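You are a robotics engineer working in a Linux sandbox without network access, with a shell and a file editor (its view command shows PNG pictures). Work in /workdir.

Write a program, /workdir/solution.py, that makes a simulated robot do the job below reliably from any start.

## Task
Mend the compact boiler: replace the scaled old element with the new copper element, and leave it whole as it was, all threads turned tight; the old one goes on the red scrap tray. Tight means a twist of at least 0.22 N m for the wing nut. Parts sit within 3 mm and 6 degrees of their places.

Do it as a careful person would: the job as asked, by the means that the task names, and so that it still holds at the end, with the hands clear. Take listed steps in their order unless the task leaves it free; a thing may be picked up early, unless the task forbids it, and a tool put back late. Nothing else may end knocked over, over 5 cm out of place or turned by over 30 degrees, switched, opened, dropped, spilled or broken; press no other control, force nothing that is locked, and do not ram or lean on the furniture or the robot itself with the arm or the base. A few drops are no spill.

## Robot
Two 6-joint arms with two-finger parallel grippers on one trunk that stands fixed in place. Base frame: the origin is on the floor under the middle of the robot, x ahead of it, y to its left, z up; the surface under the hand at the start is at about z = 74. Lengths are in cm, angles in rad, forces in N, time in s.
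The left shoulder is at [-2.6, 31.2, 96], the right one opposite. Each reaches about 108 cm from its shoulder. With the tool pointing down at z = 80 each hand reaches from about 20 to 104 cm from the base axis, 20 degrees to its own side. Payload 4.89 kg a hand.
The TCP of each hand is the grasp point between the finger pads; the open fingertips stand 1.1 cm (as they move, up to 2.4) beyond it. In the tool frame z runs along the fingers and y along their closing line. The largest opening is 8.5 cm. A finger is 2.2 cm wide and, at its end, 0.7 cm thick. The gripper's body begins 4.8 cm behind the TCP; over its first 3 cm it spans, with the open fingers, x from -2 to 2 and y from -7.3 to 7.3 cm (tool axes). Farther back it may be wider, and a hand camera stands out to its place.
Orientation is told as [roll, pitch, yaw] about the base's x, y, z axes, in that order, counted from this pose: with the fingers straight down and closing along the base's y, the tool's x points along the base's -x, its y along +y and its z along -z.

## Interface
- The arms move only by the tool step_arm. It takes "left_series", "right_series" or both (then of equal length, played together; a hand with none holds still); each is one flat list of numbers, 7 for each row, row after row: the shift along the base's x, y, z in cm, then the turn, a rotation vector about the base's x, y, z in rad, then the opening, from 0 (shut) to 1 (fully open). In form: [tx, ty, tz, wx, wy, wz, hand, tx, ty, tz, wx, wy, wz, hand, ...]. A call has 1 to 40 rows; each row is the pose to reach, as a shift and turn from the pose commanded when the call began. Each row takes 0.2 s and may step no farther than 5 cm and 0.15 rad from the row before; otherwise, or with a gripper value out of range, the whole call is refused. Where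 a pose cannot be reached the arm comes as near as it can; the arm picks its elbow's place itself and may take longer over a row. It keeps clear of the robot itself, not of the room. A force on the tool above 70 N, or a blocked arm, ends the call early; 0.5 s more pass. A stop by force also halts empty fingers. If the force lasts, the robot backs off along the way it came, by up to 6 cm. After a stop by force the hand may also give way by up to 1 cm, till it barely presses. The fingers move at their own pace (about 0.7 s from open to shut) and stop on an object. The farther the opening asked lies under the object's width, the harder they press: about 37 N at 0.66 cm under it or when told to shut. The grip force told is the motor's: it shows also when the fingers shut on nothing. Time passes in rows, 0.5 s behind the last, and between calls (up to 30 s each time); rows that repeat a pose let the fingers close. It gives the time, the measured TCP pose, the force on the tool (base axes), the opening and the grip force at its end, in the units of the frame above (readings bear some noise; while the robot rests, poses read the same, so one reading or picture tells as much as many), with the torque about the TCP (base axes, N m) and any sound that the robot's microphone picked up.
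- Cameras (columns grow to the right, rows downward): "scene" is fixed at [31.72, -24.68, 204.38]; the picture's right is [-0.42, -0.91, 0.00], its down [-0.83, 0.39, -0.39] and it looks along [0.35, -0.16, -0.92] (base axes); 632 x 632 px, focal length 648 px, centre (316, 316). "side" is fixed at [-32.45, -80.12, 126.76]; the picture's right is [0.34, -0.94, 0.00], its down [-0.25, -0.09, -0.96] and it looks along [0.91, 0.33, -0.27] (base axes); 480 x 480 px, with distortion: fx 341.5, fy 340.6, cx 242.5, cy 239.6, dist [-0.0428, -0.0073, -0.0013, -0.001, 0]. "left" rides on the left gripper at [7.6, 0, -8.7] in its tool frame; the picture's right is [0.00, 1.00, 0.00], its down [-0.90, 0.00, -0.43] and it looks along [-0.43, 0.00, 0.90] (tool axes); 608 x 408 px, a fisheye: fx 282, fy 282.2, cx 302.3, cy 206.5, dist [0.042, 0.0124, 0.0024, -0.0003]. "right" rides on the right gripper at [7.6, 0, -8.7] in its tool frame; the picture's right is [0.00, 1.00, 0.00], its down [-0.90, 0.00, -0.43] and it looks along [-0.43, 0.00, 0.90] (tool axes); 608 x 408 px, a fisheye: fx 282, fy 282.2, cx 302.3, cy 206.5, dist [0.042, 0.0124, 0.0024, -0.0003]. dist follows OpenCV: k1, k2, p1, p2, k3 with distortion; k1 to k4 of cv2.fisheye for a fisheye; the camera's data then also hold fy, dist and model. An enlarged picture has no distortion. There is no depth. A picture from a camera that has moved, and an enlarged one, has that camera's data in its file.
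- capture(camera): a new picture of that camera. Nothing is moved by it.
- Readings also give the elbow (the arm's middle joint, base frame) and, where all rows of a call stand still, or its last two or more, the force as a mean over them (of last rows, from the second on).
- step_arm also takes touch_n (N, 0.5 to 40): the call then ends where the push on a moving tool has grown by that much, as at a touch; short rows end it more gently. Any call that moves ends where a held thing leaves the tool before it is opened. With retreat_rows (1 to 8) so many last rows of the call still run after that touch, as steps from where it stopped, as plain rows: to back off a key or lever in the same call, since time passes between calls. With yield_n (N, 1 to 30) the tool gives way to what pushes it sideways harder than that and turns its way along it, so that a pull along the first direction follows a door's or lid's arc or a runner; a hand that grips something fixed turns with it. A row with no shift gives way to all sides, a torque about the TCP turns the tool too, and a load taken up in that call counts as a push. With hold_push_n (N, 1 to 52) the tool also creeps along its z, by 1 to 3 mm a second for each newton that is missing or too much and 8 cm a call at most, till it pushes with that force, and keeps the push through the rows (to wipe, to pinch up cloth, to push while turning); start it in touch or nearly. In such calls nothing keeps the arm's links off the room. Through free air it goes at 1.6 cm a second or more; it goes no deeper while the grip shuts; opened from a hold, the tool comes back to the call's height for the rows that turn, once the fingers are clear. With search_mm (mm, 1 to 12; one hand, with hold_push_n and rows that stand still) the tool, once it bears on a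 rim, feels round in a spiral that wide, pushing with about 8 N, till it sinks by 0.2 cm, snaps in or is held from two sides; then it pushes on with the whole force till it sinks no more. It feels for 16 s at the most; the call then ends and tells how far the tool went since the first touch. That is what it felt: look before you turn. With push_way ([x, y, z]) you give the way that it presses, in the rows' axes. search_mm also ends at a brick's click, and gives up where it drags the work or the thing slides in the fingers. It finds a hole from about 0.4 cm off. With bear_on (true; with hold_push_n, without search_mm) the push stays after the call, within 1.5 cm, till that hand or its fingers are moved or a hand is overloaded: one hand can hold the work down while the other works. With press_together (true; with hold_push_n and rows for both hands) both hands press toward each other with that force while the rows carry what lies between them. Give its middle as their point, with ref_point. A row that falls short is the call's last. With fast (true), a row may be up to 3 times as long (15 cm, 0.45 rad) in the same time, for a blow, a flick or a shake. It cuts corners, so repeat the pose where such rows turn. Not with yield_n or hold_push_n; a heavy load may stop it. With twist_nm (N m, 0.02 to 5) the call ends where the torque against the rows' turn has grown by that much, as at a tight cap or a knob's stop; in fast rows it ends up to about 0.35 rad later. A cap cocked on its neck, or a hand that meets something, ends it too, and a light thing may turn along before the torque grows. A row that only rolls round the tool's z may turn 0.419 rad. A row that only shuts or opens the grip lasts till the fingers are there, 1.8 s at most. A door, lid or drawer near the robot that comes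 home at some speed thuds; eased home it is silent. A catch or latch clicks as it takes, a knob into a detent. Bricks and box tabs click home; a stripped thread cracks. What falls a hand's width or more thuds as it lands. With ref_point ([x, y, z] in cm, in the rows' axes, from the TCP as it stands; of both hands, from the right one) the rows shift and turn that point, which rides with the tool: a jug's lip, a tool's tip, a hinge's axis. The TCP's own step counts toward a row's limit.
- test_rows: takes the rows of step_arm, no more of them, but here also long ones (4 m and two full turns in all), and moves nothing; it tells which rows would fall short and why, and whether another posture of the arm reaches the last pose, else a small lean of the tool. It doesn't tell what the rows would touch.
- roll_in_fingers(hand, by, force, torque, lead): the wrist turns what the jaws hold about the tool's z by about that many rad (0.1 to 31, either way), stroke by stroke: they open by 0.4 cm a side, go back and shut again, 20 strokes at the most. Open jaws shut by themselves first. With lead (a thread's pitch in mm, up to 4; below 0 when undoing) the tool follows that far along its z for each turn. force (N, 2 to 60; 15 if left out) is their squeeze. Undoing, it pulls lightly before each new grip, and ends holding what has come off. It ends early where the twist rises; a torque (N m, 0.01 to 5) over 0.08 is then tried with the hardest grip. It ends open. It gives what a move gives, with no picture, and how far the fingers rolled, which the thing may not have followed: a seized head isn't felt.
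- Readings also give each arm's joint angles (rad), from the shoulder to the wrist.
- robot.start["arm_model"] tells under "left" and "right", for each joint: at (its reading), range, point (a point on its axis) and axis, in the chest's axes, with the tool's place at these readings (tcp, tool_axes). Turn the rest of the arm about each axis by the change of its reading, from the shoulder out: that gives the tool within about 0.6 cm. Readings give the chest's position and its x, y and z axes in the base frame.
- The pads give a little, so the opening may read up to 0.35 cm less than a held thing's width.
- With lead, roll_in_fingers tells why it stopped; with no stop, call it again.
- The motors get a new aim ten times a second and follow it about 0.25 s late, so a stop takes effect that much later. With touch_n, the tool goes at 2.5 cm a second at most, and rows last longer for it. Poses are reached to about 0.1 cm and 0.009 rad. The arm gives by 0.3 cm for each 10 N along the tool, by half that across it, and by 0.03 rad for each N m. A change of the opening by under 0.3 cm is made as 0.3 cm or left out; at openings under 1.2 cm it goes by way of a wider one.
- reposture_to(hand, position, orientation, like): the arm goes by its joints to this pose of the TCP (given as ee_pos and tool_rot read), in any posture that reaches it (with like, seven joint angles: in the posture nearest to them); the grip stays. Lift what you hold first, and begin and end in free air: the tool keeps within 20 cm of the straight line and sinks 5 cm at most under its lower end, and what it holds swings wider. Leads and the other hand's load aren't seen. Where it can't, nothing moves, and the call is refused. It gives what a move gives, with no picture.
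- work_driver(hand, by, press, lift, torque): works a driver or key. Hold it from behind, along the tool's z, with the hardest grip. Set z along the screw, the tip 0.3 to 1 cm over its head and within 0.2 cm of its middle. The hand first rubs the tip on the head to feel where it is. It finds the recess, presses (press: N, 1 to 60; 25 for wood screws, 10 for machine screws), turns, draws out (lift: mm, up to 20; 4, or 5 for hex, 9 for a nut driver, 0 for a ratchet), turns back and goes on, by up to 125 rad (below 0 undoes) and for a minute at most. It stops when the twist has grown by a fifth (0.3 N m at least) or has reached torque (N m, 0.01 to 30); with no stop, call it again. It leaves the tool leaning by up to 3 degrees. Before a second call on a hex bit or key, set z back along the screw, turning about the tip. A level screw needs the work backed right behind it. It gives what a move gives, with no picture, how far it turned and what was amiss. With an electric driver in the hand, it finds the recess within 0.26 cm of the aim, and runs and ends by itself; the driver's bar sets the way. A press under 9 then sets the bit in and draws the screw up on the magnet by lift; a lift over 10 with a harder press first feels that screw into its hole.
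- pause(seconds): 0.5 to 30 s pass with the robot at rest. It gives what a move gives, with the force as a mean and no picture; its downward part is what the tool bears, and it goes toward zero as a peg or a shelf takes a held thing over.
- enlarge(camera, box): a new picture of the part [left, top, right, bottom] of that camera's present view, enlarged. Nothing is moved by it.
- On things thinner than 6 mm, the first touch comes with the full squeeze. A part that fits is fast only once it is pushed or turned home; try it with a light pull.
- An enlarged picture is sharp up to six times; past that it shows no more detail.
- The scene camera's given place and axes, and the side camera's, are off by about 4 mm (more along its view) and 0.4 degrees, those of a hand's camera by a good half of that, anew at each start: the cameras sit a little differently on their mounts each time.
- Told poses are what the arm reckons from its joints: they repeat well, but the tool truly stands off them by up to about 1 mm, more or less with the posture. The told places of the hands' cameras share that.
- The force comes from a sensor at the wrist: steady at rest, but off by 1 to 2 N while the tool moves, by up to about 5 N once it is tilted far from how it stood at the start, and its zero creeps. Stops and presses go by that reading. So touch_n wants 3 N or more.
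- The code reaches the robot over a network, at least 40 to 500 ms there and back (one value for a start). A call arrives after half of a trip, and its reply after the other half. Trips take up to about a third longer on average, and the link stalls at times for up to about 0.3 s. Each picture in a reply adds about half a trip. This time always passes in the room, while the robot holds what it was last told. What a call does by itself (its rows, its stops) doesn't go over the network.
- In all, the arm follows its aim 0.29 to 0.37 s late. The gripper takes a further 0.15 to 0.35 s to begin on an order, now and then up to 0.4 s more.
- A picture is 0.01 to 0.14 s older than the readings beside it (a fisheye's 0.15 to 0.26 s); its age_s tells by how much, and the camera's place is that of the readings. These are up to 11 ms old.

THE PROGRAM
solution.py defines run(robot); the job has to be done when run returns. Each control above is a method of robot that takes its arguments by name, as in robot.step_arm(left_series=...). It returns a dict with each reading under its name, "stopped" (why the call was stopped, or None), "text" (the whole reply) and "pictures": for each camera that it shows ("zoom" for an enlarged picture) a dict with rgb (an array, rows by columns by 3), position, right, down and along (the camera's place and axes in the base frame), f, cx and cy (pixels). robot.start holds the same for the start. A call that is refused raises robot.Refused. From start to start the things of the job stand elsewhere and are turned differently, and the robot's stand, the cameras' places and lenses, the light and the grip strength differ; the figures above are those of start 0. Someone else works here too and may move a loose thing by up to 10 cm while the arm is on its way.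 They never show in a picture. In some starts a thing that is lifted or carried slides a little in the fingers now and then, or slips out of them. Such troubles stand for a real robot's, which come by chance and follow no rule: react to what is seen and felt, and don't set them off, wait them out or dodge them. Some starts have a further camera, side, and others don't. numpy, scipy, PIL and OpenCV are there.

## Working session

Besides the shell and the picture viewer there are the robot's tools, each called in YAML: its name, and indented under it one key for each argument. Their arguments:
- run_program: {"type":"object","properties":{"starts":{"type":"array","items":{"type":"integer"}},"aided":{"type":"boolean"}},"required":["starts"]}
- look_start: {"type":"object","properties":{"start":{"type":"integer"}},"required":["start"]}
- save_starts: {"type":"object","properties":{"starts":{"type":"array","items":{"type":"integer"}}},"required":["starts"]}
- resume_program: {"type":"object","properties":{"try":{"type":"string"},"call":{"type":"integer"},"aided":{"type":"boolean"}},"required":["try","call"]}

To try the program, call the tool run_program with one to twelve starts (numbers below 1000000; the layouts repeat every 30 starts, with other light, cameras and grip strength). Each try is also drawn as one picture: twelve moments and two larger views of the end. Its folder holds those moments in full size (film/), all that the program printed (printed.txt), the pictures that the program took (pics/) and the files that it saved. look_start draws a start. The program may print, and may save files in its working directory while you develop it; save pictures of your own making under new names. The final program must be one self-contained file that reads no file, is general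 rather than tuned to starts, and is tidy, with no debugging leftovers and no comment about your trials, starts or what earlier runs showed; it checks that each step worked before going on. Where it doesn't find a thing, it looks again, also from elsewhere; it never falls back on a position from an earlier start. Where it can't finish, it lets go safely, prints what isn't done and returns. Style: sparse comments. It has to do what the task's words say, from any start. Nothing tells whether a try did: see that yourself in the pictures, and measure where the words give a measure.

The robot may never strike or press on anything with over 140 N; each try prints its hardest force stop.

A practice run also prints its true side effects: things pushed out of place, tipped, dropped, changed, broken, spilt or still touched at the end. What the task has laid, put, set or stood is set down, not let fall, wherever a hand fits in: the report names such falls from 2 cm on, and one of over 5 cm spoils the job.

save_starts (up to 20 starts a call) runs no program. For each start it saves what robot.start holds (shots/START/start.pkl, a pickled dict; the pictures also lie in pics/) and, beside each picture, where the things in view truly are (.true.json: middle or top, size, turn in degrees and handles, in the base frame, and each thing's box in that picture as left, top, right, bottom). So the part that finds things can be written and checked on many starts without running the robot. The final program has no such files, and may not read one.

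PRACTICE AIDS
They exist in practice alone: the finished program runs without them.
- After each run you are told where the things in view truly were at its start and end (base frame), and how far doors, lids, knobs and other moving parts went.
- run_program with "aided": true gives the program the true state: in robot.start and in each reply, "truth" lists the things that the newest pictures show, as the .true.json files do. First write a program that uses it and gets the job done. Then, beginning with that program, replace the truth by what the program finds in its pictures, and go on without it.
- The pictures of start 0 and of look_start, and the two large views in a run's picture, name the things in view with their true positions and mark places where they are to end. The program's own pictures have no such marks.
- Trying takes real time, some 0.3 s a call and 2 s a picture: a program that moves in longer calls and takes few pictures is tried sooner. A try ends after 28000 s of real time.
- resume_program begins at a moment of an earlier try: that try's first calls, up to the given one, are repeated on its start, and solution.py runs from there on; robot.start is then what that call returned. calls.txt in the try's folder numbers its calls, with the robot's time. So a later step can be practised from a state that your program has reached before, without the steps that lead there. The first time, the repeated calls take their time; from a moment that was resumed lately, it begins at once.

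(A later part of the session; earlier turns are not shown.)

View /tmp/a.png

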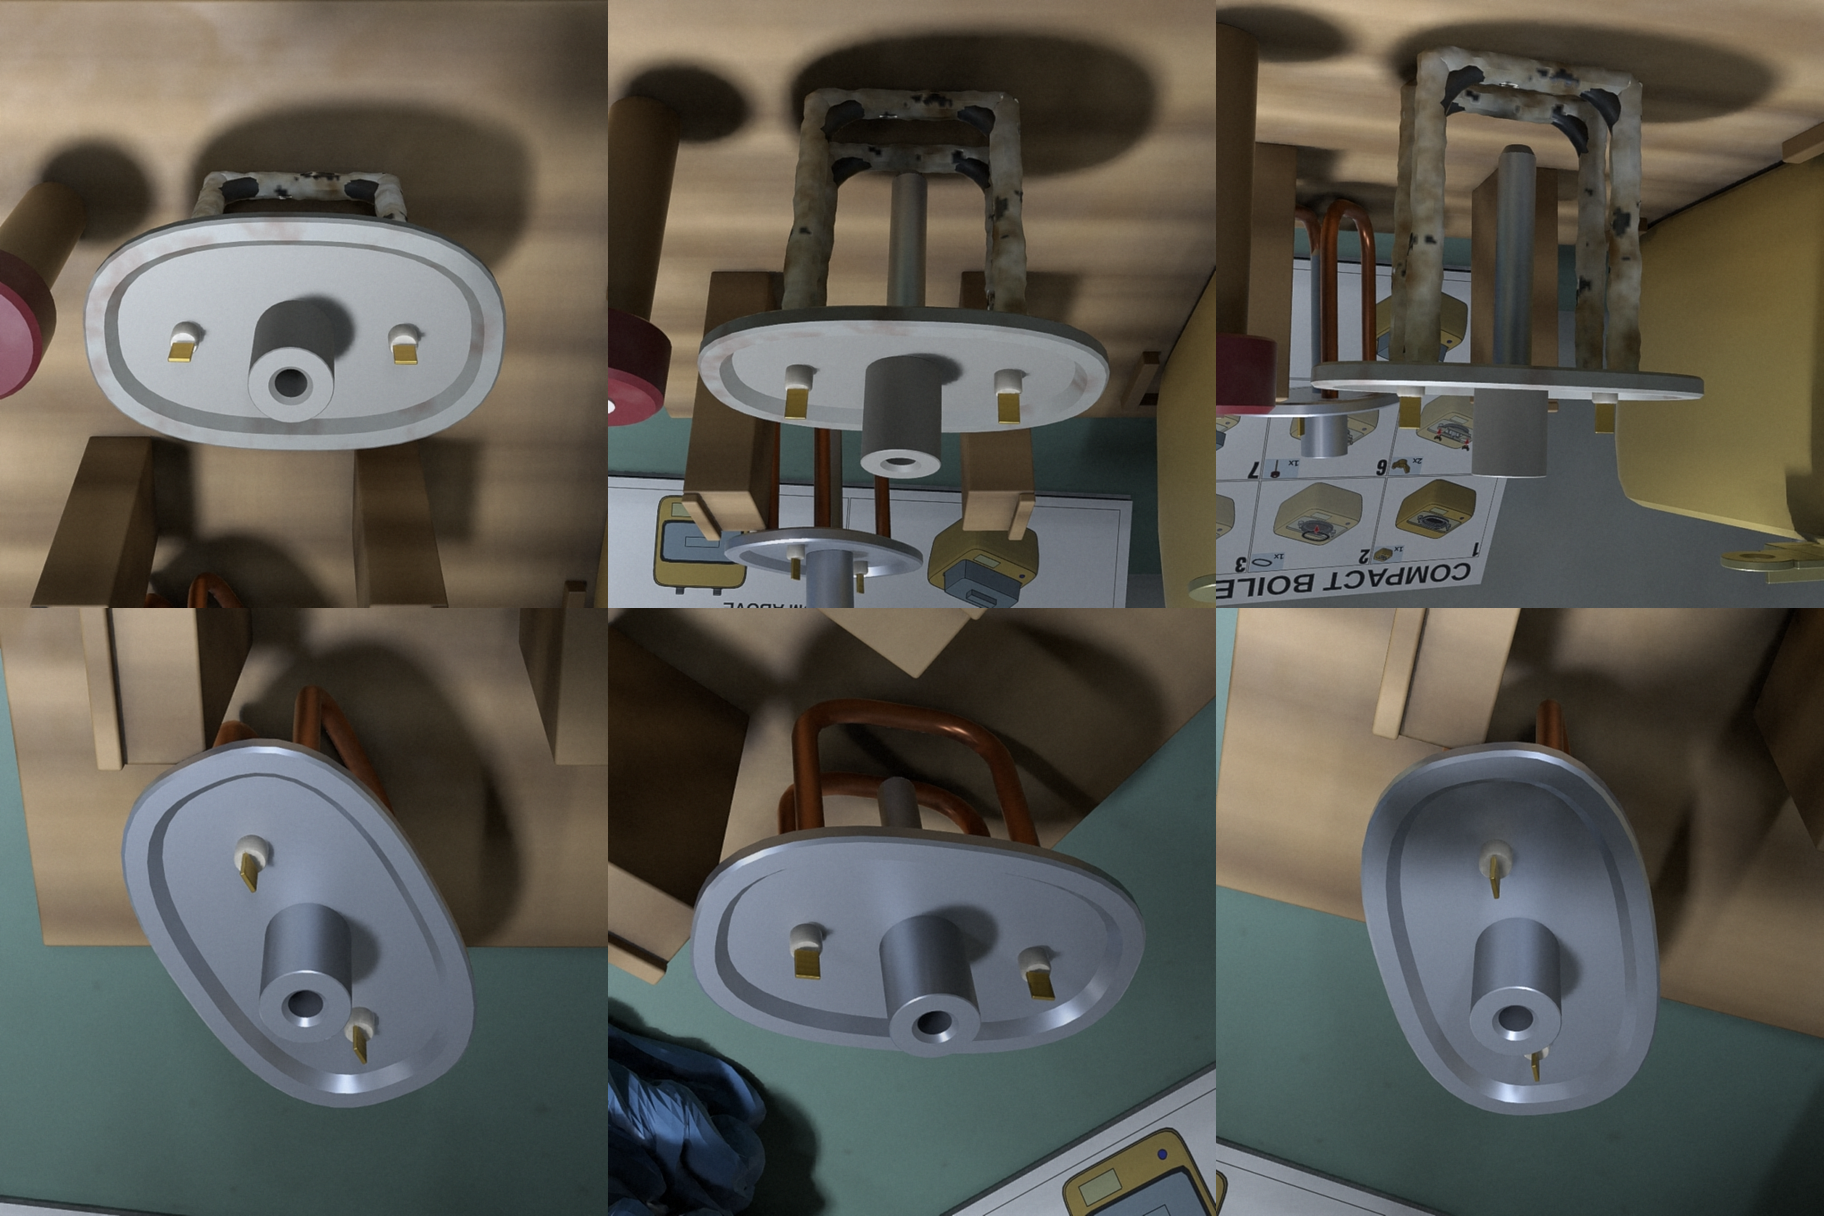

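View /tmp/b.png

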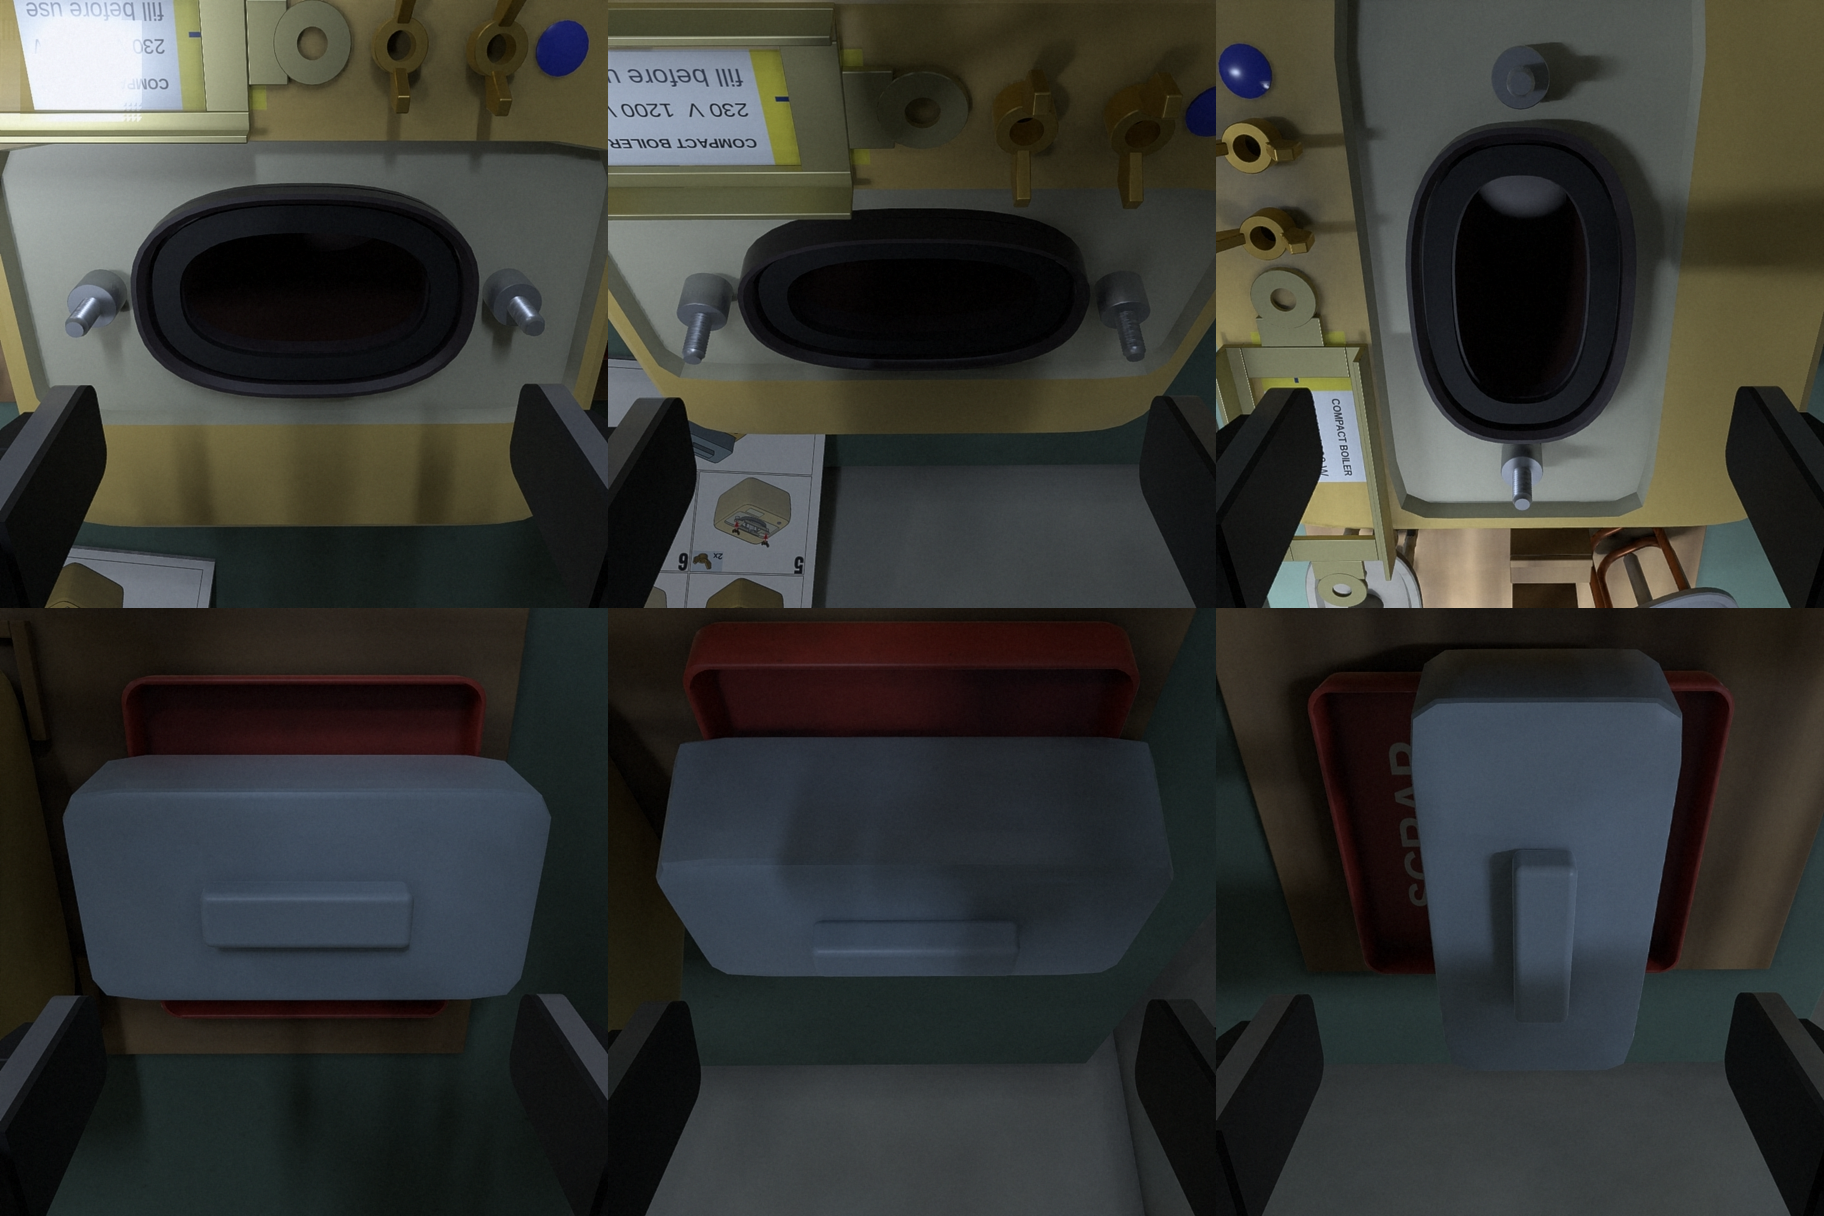

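```bash
cd /workdir/dev
python3 - <<'E'
import pickle
for r in ['004','005','007','009','010']:
    S=pickle.load(open(f'/workdir/runs/{r}_start8/shots.pkl','rb'))
    print(r,[(i,s['tag']) for i,s in enumerate(S)])
s=S[0]; print({k:v for k,v in s['pic'].items() if k!='rgb'}, s['p'], s['R'])
import numpy as np
for r in ['004','010']:
  for s in pickle.load(open(f'/workdir/runs/{r}_start8/shots.pkl','rb'))[:6]:
    p=s['pic']; R=s['R']; print((R.T@(p['position']-s['p'])).round(3), (np.array([p['right'],p['down'],p['along']])@R).round(4).ravel())
E
```

```text
004 [(0, 'all'), (1, 'nutL'), (2, 'thermo'), (3, 'all'), (4, 'nutL'), (5, 'thermo'), (6, 'all'), (7, 'all'), (8, 'all'), (9, 'all'), (10, 'nutL'), (11, 'thermo')]
005 [(0, 'rack'), (1, 'rack'), (2, 'rack'), (3, 'atnut'), (4, 'atnut'), (5, 'atnut')]
007 [(0, 'thermo_hand'), (1, 'tube'), (2, 'thermo_tube'), (3, 'nothermo'), (4, 'nut_hand')]
009 [(0, 'nuts'), (1, 'nuts'), (2, 'frame'), (3, 'frame'), (4, 'frame_hand'), (5, 'framepark'), (6, 'old'), (7, 'old'), (8, 'old'), (9, 'old'), (10, 'el_hand'), (11, 'el_hand')]
010 [(0, 'oldstand'), (1, 'oldstand'), (2, 'oldstand'), (3, 'new'), (4, 'new'), (5, 'new'), (6, 'empty'), (7, 'empty'), (8, 'empty'), (9, 'empty'), (10, 'cover'), (11, 'cover'), (12, 'cover')]
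{'position': array([ 58.16,   0.3 , 109.2 ]), 'right': array([-0.0442,  0.999 ,  0.001 ]), 'down': array([0.9045, 0.0396, 0.4247]), 'along': array([ 0.4243,  0.0197, -0.9053]), 'f': 987.6, 'cx': 306.9, 'cy': 303.8, 'age_s': 0.22} [ 65.71   0.55 100.39] [[-9.99019668e-01 -4.39858040e-02 -4.99513997e-03]
 [-4.39852542e-02  9.99032156e-01 -2.19928104e-04]
 [ 4.99997917e-03  0.00000000e+00 -9.99987500e-01]]
[ 7.628  0.035 -8.739] [-5.000e-04  1.000e+00 -1.300e-03 -9.027e-01 -1.100e-03 -4.304e-01
 -4.303e-01  1.000e-03  9.027e-01]
[ 7.628  0.035 -8.739] [-5.000e-04  1.000e+00 -1.400e-03 -9.028e-01 -1.100e-03 -4.302e-01
 -4.302e-01  1.100e-03  9.028e-01]
[ 7.628  0.035 -8.739] [-5.000e-04  1.000e+00 -1.400e-03 -9.028e-01 -1.100e-03 -4.302e-01
 -4.301e-01  1.100e-03  9.028e-01]
[ 7.605  0.024 -8.74 ] [-2.000e-04  1.000e+00 -2.300e-03 -9.030e-01 -1.100e-03 -4.298e-01
 -4.296e-01  1.900e-03  9.030e-01]
[ 7.596  0.024 -8.736] [-2.000e-04  1.000e+00 -2.300e-03 -9.032e-01 -1.100e-03 -4.293e-01
 -4.292e-01  2.000e-03  9.031e-01]
[ 7.596  0.024 -8.736] [-1.000e-04  1.000e+00 -2.200e-03 -9.032e-01 -1.100e-03 -4.292e-01
 -4.292e-01  1.900e-03  9.032e-01]
[ 7.598  0.082 -8.772] [ 2.000e-04  1.000e+00 -1.000e-03 -9.032e-01 -2.000e-04 -4.292e-01
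 -4.293e-01  1.000e-03  9.032e-01]
[ 7.604  0.086 -8.748] [-3.000e-04  1.000e+00  2.000e-04 -9.032e-01 -2.000e-04 -4.292e-01
 -4.292e-01 -3.000e-04  9.032e-01]
[ 7.613  0.055 -8.735] [-1.2000e-03  1.0001e+00  4.0000e-04 -9.0270e-01 -9.0000e-04 -4.3000e-01
 -4.3000e-01 -9.0000e-04  9.0290e-01]
[ 7.609  0.068 -8.76 ] [ 4.000e-04  1.000e+00 -1.500e-03 -9.028e-01 -4.000e-04 -4.301e-01
 -4.301e-01  1.600e-03  9.028e-01]
[ 7.551  0.03  -8.771] [-2.000e-04  1.000e+00 -9.000e-04 -9.033e-01 -4.000e-04 -4.291e-01
 -4.291e-01  9.000e-04  9.032e-01]
[ 7.599  0.08  -8.724] [-1.1000e-03  1.0001e+00 -1.0000e-03 -9.0290e-01 -1.4000e-03 -4.3000e-01
 -4.3000e-01  4.0000e-04  9.0280e-01]
```

```bash
cd /workdir; ls; ls dev runs; cat dev/base0.py
```

```text
dev
pics
runs
shots
solution.py
start0
dev:
base0.py
e1.py
e2.py
e3.py
e4.py
e5.py
e6.py
e7.py
e8.py
mk.sh
rect.py
tile.py
tri.py

runs:
001_start0
003_start8
004_start8
005_start8
006_start8
007_start8
008_start8
009_start8
010_start8
import math, time, json, pickle
import numpy as np, cv2
from scipy.spatial.transform import Rotation as Rot
np.set_printoptions(precision=3, suppress=True, linewidth=160)
R0 = np.diag([-1.0, 1.0, -1.0])
def rv(v): return Rot.from_rotvec(np.asarray(v, float)).as_matrix()
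def rz(a): return rv([0, 0, a])
def down(yaw, tilt=0.0): return rz(yaw) @ rv([0, -tilt, 0]) @ R0
class Arm:
    def __init__(s, robot, side):
        s.robot, s.side = robot, side
        s.take(robot.start); s.cp, s.cR = s.p.copy(), s.R.copy(); s.g = min(1.0, s.width / 8.5)
        if s.grip > 5: s.g = 0
    def take(s, r):
        k = s.side + '_'
        s.r = r
        s.p = np.array(r[k + 'ee_pos']); s.R = Rot.from_euler('xyz', r[k + 'tool_rot']).as_matrix() @ R0
        s.f = np.array(r[k + 'ft_force']); s.tq = np.array(r[k + 'ft_torque'])
        s.width = r[k + 'opening']; s.grip = r[k + 'grasp_force']; s.q = np.array(r[k + 'joint angles'])
    def log(s, tag=''):
        print(f"{tag} t={s.r['t']} p={s.p} rot={s.r[s.side+'_tool_rot']} f={s.f} tq={s.tq} w={s.width} g={s.grip}")
        ex=[l for l in s.r['text'].split('\n') if not l.startswith(('t:','left_','right_','chest','left joints','right joints'))]
        if ex: print('    ', ex)
    def sync(s): s.cp, s.cR = s.p.copy(), s.R.copy()
    def path(s, pts, step=4.0, turn=0.14, hold=1, **kw):
        rows = []; p, R = s.cp, s.cR; g = s.g
        for q in pts:
            p1 = np.array(q[0], float); R1 = q[1] if len(q) > 1 and q[1] is not None else R
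            g = q[2] if len(q) > 2 else g
            w = Rot.from_matrix(R1 @ R.T).as_rotvec()
            n = max(1, math.ceil(max(np.linalg.norm(p1 - p) / step, np.linalg.norm(w) / turn)))
            rows += [(p + (p1 - p) * i / n, rv(w * i / n) @ R, g) for i in range(1, n + 1)]
            p, R = p1, R1
        rows += [rows[-1]] * hold
        while rows:
            k = 0; flat = []
            for p, R, g in rows[:40]:
                w = Rot.from_matrix(R @ s.cR.T).as_rotvec()
                if np.linalg.norm(w) > 2.8: break
                flat += [*(p - s.cp), *w, g]; k += 1
            s.take(s.robot.step_arm(**{s.side + '_series': [float(x) for x in flat]}, **kw))
            s.cp, s.cR, s.g = rows[k - 1]; rows = rows[k:]
            if s.r['stopped'] or 'out of reach' in s.r['text']:
                s.sync(); break
        return s.r
    def go(s, p, R=None, g=None, **kw): return s.path([(p, R, s.g if g is None else g)], **kw)
    def by(s, d, **kw): return s.go(s.cp + np.array(d, float), **kw)
    def jaw(s, cm, hold=4): return s.go(s.cp, g=cm / 8.5, hold=hold)
def truth(r, name):
    for t in r.get('truth', []):
        if t['name'] == name: return t
CAMP = np.array([7.6, 0, -8.7]); CAMR = np.array([[0, 1, 0], [-0.9025, 0, -0.4307], [-0.4307, 0, 0.9025]])
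def fish(arm, P, cam):
    c = CAMR @ (arm.R.T @ (np.asarray(P) - arm.p) - CAMP)
    r = math.hypot(c[0], c[1]); th = math.atan2(r, c[2]); k = cam['dist']
    d = th * (1 + k[0] * th**2 + k[1] * th**4 + k[2] * th**6 + k[3] * th**8)
    return np.array([cam['cx'] + cam['f'] * d * c[0] / max(r, 1e-9), cam['cy'] + cam['fy'] * d * c[1] / max(r, 1e-9)]), np.linalg.norm(c)
LENS = dict(f=282., fy=282.2, cx=302.3, cy=206.5, dist=[0.042, 0.0124, 0.0024, -0.0003])
SHOTS = []
def zoom(arm, P, rad, tag=''):
    uv, d = fish(arm, P, LENS); h = max(40, 282 * math.atan(rad / d))
    box = [max(0, uv[0] - h), max(0, uv[1] - h), min(608, uv[0] + h), min(408, uv[1] + h)]
    r = arm.robot.enlarge(camera=arm.side, box=[int(b) for b in box])
    SHOTS.append(dict(tag=tag, pic=r['pictures']['zoom'], truth=r.get('truth'), p=arm.p, R=arm.R, side=arm.side))
    pickle.dump(SHOTS, open('shots.pkl', 'wb'))
    return r
def aim(P, yaw, tilt, dist):
    R = down(yaw, tilt)
    return np.asarray(P) - R @ (CAMP + CAMR[2] * dist), R

def tr(r, name):
    return [(t['centre'], t['yaw'], t['tilt']) for t in r.get('truth', []) if t['name'] == name]
def settle(a, p, R, n=3):
    a.go(p, R)
    for i in range(n):
        e = np.asarray(p) - a.p; w = Rot.from_matrix(R @ a.R.T).as_rotvec()
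        print('   settle', e, w)
        if np.linalg.norm(e) < 0.02 and np.linalg.norm(w) < 0.003: break
        a.go(a.cp + e, rv(w) @ a.cR, hold=0)
    a.cp, a.cR = np.array(p, float), R
def play(a, rows, **kw):
    flat = []; last = np.zeros(3)
    for p, R, g in rows:
        w = Rot.from_matrix(R @ a.cR.T).as_rotvec(); n = np.linalg.norm(w)
        if n > 1e-6:
            w2 = w * (1 - 2 * math.pi / n)
            if np.linalg.norm(w2 - last) < np.linalg.norm(w - last): w = w2
        last = w
        flat += [*(p - a.cp), *w, g]
    a.take(a.robot.step_arm(**{a.side + '_series': [float(x) for x in flat]}, **kw))
    a.cp, a.cR, a.g = rows[-1]
    if a.r['stopped'] or 'out of reach' in a.r['text']: a.sync()
def roll(p0, p1, y0, y1, g, step=0.4):
    n = math.ceil(abs(y1 - y0) / step)
    return [(p0 + (p1 - p0) * i / n, down(y0 + (y1 - y0) * i / n), g) for i in range(1, n + 1)]
UP = np.array([0, 0, 1.0])
```

```bash
cd /workdir; for f in dev/e5.py dev/e6.py dev/e7.py dev/e8.py; do echo "=== $f"; cat $f; done; cat dev/tile.py dev/tri.py dev/rect.py
```

```text
=== dev/e5.py
def undo(L,W,yaw,y,z0=93.95):
    OP=4.4/8.5
    a0=yaw-math.pi/2; a1=a0+math.pi
    L.go(W(0,y,99),down(a0),g=OP)
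    settle(L,W(0,y,95.5),down(a0)); settle(L,W(0,y,z0),down(a0),1); L.log('at nut')
    p=W(0,y,z0)
    for k in range(30):
        rows=[]
        if k: rows+=[(p,down(a1),0)]*2+[(p,down(a1),OP)]+roll(p,p,a1,a0,OP)+[(p,down(a0),OP)]*2
        rows+=[(p,down(a0),0)]
        q=p+UP*0.0625
        rows+=roll(p,q,a0,a1,0,0.4 if k else 0.2)+[(q+UP*0.25,down(a1),0)]*3
        play(L,rows); p=q
        L.log(f'{k} z={p[2]:.2f}'); print('    ',tr(L.r,'wing nut'))
        if L.f[2]>-2.5: break
    return p
def run(robot):
    L=Arm(robot,'left'); Rr=Arm(robot,'right')
    C=np.array([80.03,25.2,0]); yaw=math.radians(2.3); B=rz(yaw)
    W=lambda x,y,z: C+B@np.array([x,y,z])
    Rr.go([40,-35,115])
    robot.capture(camera='left')
    settle(L,W(0,0,99),down(yaw)); L.jaw(5.5,hold=0); L.go(W(0,0,95.6),step=1); L.jaw(0,hold=0); L.log('knob')
    for i in range(4): L.by([0,0,0.25]); L.log('pull'); print(tr(L.r,'stem thermostat'))
    L.go(W(0,0,105),step=1); L.log('out'); print(tr(L.r,'stem thermostat'))
    zoom(L,L.p-UP*4,8,'thermo_hand')
    L.go(W(-10.4,-33.2,105)); settle(L,W(-10.4,-33.2,94.8),down(yaw))
    zoom(L,W(-10.4,-33.2,84),3,'tube')
    L.go(W(-10.4,-33.2,84),step=0.5,touch_n=4); L.log('in tube'); print(tr(L.r,'stem thermostat'))
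    L.jaw(5.5,hold=0); L.go(W(-10.4,-33.2,100),g=1); print(tr(L.r,'stem thermostat'))
    p,R=aim(W(-10.4,-33.2,84),yaw,0.3,20); L.go(p,R); zoom(L,W(-10.4,-33.2,84),6,'thermo_tube')
    L.go(W(-5,-20,104),down(yaw))
    p,R=aim(W(0,0,92),yaw,0,22); L.go(p,R); zoom(L,W(0,0,92),11,'nothermo')
    undo(L,W,yaw,7.8)
    L.by([0,0,2],step=0.5); L.log('lifted'); print(tr(L.r,'wing nut'))
    zoom(L,L.p-UP*2,4,'nut_hand')
=== dev/e6.py
def run(robot):
    L=Arm(robot,'left')
    C=np.array([80.03,25.2,0]); yaw=math.radians(2.3); B=rz(yaw)
    W=lambda x,y,z: C+B@np.array([x,y,z])
    robot.capture(camera='left')
    OP=4.4/8.5
    a0=yaw-math.pi/2; a1=a0+math.pi
    P=lambda z: np.array([79.70,32.89,z])
    L.go(P(96.0),down(a1)); L.log('above'); print(tr(L.r,'wing nut'))
    L.go(P(94.0),step=0.1,touch_n=4); L.log('touch'); print(tr(L.r,'wing nut'))
    L.by([0,0,-0.2],hold=2); L.log('press'); print(tr(L.r,'wing nut'))
    p=L.cp.copy()
    for j in range(4):
        q=p-UP*0.0156
        play(L,roll(p,q,a1-j*math.pi/4,a1-(j+1)*math.pi/4,0,0.2)); p=q; L.log('q'); print(tr(L.r,'wing nut'))
    L.by([0,0,0.55],hold=2); L.log('pulltest'); print(tr(L.r,'wing nut'))
    p=P(L.p[2]); 
    for k in range(10):
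        rows=[(p,down(a0),0)]*2+[(p,down(a0),OP)]+roll(p,p,a0,a1,OP)+[(p,down(a1),OP)]*2+[(p,down(a1),0)]
        q=p-UP*0.0625
        rows+=roll(p,q,a1,a0,0)
        play(L,rows); p=q
        L.log(f'{k} z={p[2]:.2f}'); print('    ',tr(L.r,'wing nut'))
    play(L,[(p,down(a0),OP)]+roll(p,p,a0,a1+0.6,OP)+roll(p,p,a1+0.6,a1,OP)+[(p,down(a1),OP)]*2+[(p,down(a1),0)])
    a=a1
    for k in range(60):
        q=p-UP*0.0625*0.1/math.pi
        play(L,[(q,down(a-0.1),0)]); p=q; a-=0.1
        L.log(f'{a:.2f}'); print('    ',tr(L.r,'wing nut')[0])
        if abs(L.tq[2])>0.9 or 'crack' in L.r['text'] or a<-2.6: break
=== dev/e7.py
def undo(L,W,yaw,y,z0=93.95):
    OP=4.4/8.5
    a0=yaw-math.pi/2; a1=a0+math.pi
    L.go(W(0,y,99),down(a0),g=OP)
    settle(L,W(0,y,95.5),down(a0)); settle(L,W(0,y,z0),down(a0),1); L.log('at nut')
    p=W(0,y,z0)
    for k in range(30):
        rows=[]
        if k: rows+=[(p,down(a1),0)]*2+[(p,down(a1),OP)]+roll(p,p,a1,a0,OP)+[(p,down(a0),OP)]*2
        rows+=[(p,down(a0),0)]
        q=p+UP*0.0625
        rows+=roll(p,q,a0,a1,0,0.4 if k else 0.2)+[(q+UP*0.25,down(a1),0)]*3
        play(L,rows); p=q
        pass
        if L.f[2]>-2.5: break
    return p
def views(L,P,yaw,tag,rad,lst):
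    for yw,tl,d in lst:
        p,R=aim(P,yaw+yw,tl,d); L.go(p,R); zoom(L,P,rad,tag)
def run(robot):
    L=Arm(robot,'left')
    C=np.array([80.03,25.12,0]); yaw=math.radians(2.3); B=rz(yaw)
    W=lambda x,y,z: C+B@np.array([x,y,z])
    robot.capture(camera='left')
    L.go(W(-8.7,5.6,97),down(yaw)); L.go(W(-8.7,5.6,94.2)); L.go(W(-8.7,5.6,92),step=0.1,touch_n=3); L.log('nut down'); print(tr(L.r,'wing nut'))
    L.jaw(3,hold=0); L.by([0,0,5]); print(tr(L.r,'wing nut'))
    undo(L,W,yaw,-7.8); L.log('off'); print(tr(L.r,'wing nut'))
    L.by([0,0,2],step=0.5)
    L.go(W(-8.7,2.8,97),down(yaw)); L.go(W(-8.7,2.8,94.2)); L.go(W(-8.7,2.8,92),step=0.1,touch_n=3); L.log('nut down'); print(tr(L.r,'wing nut'))
    L.jaw(3,hold=0); L.by([0,0,7]); L.jaw(8.5,hold=0); print(tr(L.r,'wing nut'))
    views(L,W(-8.7,4,91),yaw,'nuts',5,[(0,0.3,20),(-1.57,0.4,20)])
    views(L,W(0,0,91),yaw,'frame',11,[(0,0,22),(-1.57,0.2,22)])
    L.go(W(0,0,98),down(yaw-math.pi/2),g=7/8.5); settle(L,W(0,0,95),down(yaw-math.pi/2)); L.go(W(0,0,92.9),step=0.5,touch_n=4); L.log('at frame')
    L.jaw(0,hold=0); L.log('grip')
    L.go(W(0,0,96.4),step=0.3); L.log('lifted'); print(tr(L.r,'clamp frame'))
    zoom(L,L.p-UP*2,9,'frame_hand')
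    L.go(W(-8.7,-7.6,96.4)); L.go(W(-8.7,-7.6,93.5)); L.go(W(-8.7,-7.6,91),step=0.1,touch_n=3); L.log('frame down'); print(tr(L.r,'clamp frame'))
    L.jaw(7,hold=0); L.by([0,0,7]); L.jaw(8.5,hold=0); print(tr(L.r,'clamp frame'))
    views(L,W(-8.7,-7.6,91),yaw,'framepark',11,[(0,0.5,24)])
    views(L,W(0,0,91),yaw,'old',11,[(0,0,22),(0,0.6,22),(-1.57,0.2,22),(1.57,0.2,22)])
    L.go(W(0,0,98),down(yaw),g=3.6/8.5); settle(L,W(0,0,95.5),down(yaw)); L.go(W(0,0,93.8),step=0.5,touch_n=4); L.log('at boss')
    L.jaw(0,hold=0); L.log('grip'); zoom(L,L.p-UP*2,8,'el_hand')
    for i in range(4): L.by([0,0,0.3]); L.log('pull'); print(tr(L.r,'scaled old element'),tr(L.r,'oval gasket'))
    L.go(W(0,0,106.5),step=1); L.log('out'); print(tr(L.r,'scaled old element'),tr(L.r,'oval gasket'))
    zoom(L,L.p-UP*4,9,'el_hand')
    robot.enlarge(camera='scene',box=[200,250,380,430])
=== dev/e8.py
def views(L,P,yaw,tag,rad,lst):
    for yw,tl,d in lst:
        p,R=aim(P,yaw+yw,tl,d); L.go(p,R); zoom(L,P,rad,tag)
def run(robot):
    L=Arm(robot,'left')
    C=np.array([80.03,25.12,0]); yaw=math.radians(2.3); B=rz(yaw)
    W=lambda x,y,z: C+B@np.array([x,y,z])
    robot.capture(camera='left')
    L.go(W(-10,-24,106.5)); L.go(W(-10,-24,89.2)); L.go(W(-10,-24,86),step=0.15,touch_n=3); L.log('down'); print(tr(L.r,'scaled old element'))
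    L.jaw(3.2,hold=2); print(tr(L.r,'scaled old element')); L.by([0,0,12]); L.jaw(8.5,hold=0); print(tr(L.r,'scaled old element'))
    views(L,W(-10,-24,82),yaw,'oldstand',9,[(0,0,30),(0,0.6,28),(0.3,1.0,28)])
    L.go(W(-15,-10,104),down(yaw))
    views(L,np.array([90.1,-2.45,83]),yaw,'new',8,[(0,0.0,31),(-0.9,0.25,30),(0.9,0.1,30)])
    L.go(W(-5,-10,104),down(yaw))
    views(L,W(0,0,90),yaw,'empty',11,[(0,0,22),(0,0.5,24),(-1.57,0.0,22),(1.57,0.0,22)])
    views(L,W(0,26.5,83),yaw,'cover',14,[(0,0,28),(0,0.6,30),(1.57,0.2,28)])
import sys
from PIL import Image
out=sys.argv[1]; cols=int(sys.argv[2]); fs=sys.argv[3:]
ims=[Image.open(f).convert('RGB') for f in fs]
w=max(i.width for i in ims); h=max(i.height for i in ims)
W=Image.new('RGB',(w*cols,h*((len(ims)+cols-1)//cols)))
for j,im in enumerate(ims): W.paste(im,((j%cols)*w,(j//cols)*h))
W.save(out)
import pickle,numpy as np,math
np.set_printoptions(precision=2,suppress=True)
def ray(pic,u,v):
    d=np.array(pic['along'])+np.array(pic['right'])*(u-pic['cx'])/pic['f']+np.array(pic['down'])*(v-pic['cy'])/pic['f']
    return np.array(pic['position']),d/np.linalg.norm(d)
def tri(obs):
    A=np.zeros((3,3));b=np.zeros(3)
    for pic,u,v in obs:
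        o,d=ray(pic,u,v);M=np.eye(3)-np.outer(d,d);A+=M;b+=M@o
    return np.linalg.solve(A,b)
a=math.radians(2.3);B=np.array([[math.cos(a),-math.sin(a),0],[math.sin(a),math.cos(a),0],[0,0,1]]);C=np.array([80.03,25.2,0])
loc=lambda P:B.T@(P-C)
if __name__=='__main__':
    S=[s['pic'] for s in pickle.load(open('/workdir/runs/005_start8/shots.pkl','rb'))]
    print('tube',loc(tri([(S[0],169,189),(S[1],769-608,359),(S[2],1336-1216,299)])))
    print('boss',tri([(S[0],291,511),(S[2],1573-1216,453)]))
import pickle,json,numpy as np,cv2,math
def proj(pic,P):
    d=P-np.array(pic['position']); c=np.stack([d@np.array(pic[k]) for k in('right','down','along')],-1)
    x,y=c[...,0]/c[...,2],c[...,1]/c[...,2]
    return np.stack([pic['cx']+pic['f']*x,pic['cy']+pic['f']*y],-1)
ims=[]
for i in [0,1,2,3,5,6,7,8,9,10,12,13]:
    s=pickle.load(open(f'shots/{i}/start.pkl','rb'))
    t=json.load(open(f'shots/{i}/pics/000_scene.true.json'))
    tt=t if isinstance(t,list) else t.get('things',t)
    c=[x for x in tt if x['name']=='service cover'][0]; a=math.radians(c['yaw']+90)
    B=np.array([[math.cos(a),-math.sin(a)],[math.sin(a),math.cos(a)]])
    e=[x for x in tt if x['name']=='new copper element'][0]
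    tr=[x for x in tt if x['name']=='red scrap tray'][0]
    loc=lambda p:B.T@(np.array(p[:2])-c['centre'][:2])
    print(i,'el',loc(e['centre']).round(1),e['yaw']-c['yaw'],'tray',loc(tr['top']).round(1),'Lbase',loc([6,42]).round(0),'Rbase',loc([6,-42]).round(0))
    S=4.4
    X,Y=np.meshgrid(45-np.arange(int(80*S))/S,65-np.arange(int(140*S))/S,indexing='ij')
    P=np.concatenate([np.stack([X,Y],-1)@B.T+c['centre'][:2],np.full(X.shape+(1,),74.3)],-1)
    pic=s['pictures']['scene']; uv=proj(pic,P).astype(np.float32)
    im=cv2.remap(pic['rgb'],uv[...,0],uv[...,1],cv2.INTER_LINEAR).copy()
    im=(255*(im/255.)**0.7).astype(np.uint8)
    for x in range(-30,45,10):
        for y in range(-70,65,10):
            cv2.circle(im,(int((65-y)*S),int((45-x)*S)),3 if x==0 or y==0 else 1,(255,0,255),-1)
    cv2.putText(im,str(i),(5,20),0,0.7,(255,255,0),2)
    ims.append(im)
W=np.vstack([np.hstack(ims[k:k+3]) for k in range(0,12,3)])
cv2.imwrite('/tmp/a.png',W[...,::-1])
```

```bash
cd /workdir; python3 dev/tile.py /tmp/a.png 3 shots/{0,1,2,4,7,13}/pics/000_scene.png; ls shots/0 shots/0/pics runs/009_start8 runs/009_start8/pics; cat shots/0/pics/000_scene.true.json | head -c 3000
```

```text
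runs/009_start8:
calls.txt
film
film.png
pics
printed.txt
shots.pkl
solution.py

runs/009_start8/pics:
090_zoom.json
090_zoom.png
091_left.json
091_left.png
134_zoom.json
134_zoom.png
136_zoom.json
136_zoom.png
138_zoom.json
138_zoom.png
141_zoom.json
141_zoom.png
150_zoom.json
150_zoom.png
159_zoom.json
159_zoom.png
161_zoom.json
161_zoom.png
163_zoom.json
163_zoom.png
166_zoom.json
166_zoom.png
169_zoom.json
169_zoom.png
178_zoom.json
178_zoom.png
184_zoom.json
184_zoom.png
185_zoom.json
185_zoom.png

shots/0:
pics
start.pkl

shots/0/pics:
000_left.json
000_left.png
000_left.true.json
000_right.json
000_right.png
000_right.true.json
000_scene.json
000_scene.png
000_scene.true.json
000_side.json
000_side.png
000_side.true.json
{"time_s": 0.0, "things": [{"name": "new copper element", "centre": [73.3, -59.2, 81.2], "size": [11.6, 7.2, 12.3], "yaw": -171.0, "tilt": 1, "foot_top_z": [74.9, 87.5], "box": [359, 282, 407, 337]}, {"name": "service cover", "centre": [80.9, -31.1, 93.6], "size": [21.4, 11.0, 8.3], "yaw": -125.0, "tilt": 0, "foot_top_z": [89.4, 97.8], "box": [171, 276, 295, 354]}, {"name": "red scrap tray", "top": [95.9, -9.3, 75.6], "size": [17.0, 19.0], "yaw": -125.0}]}
```

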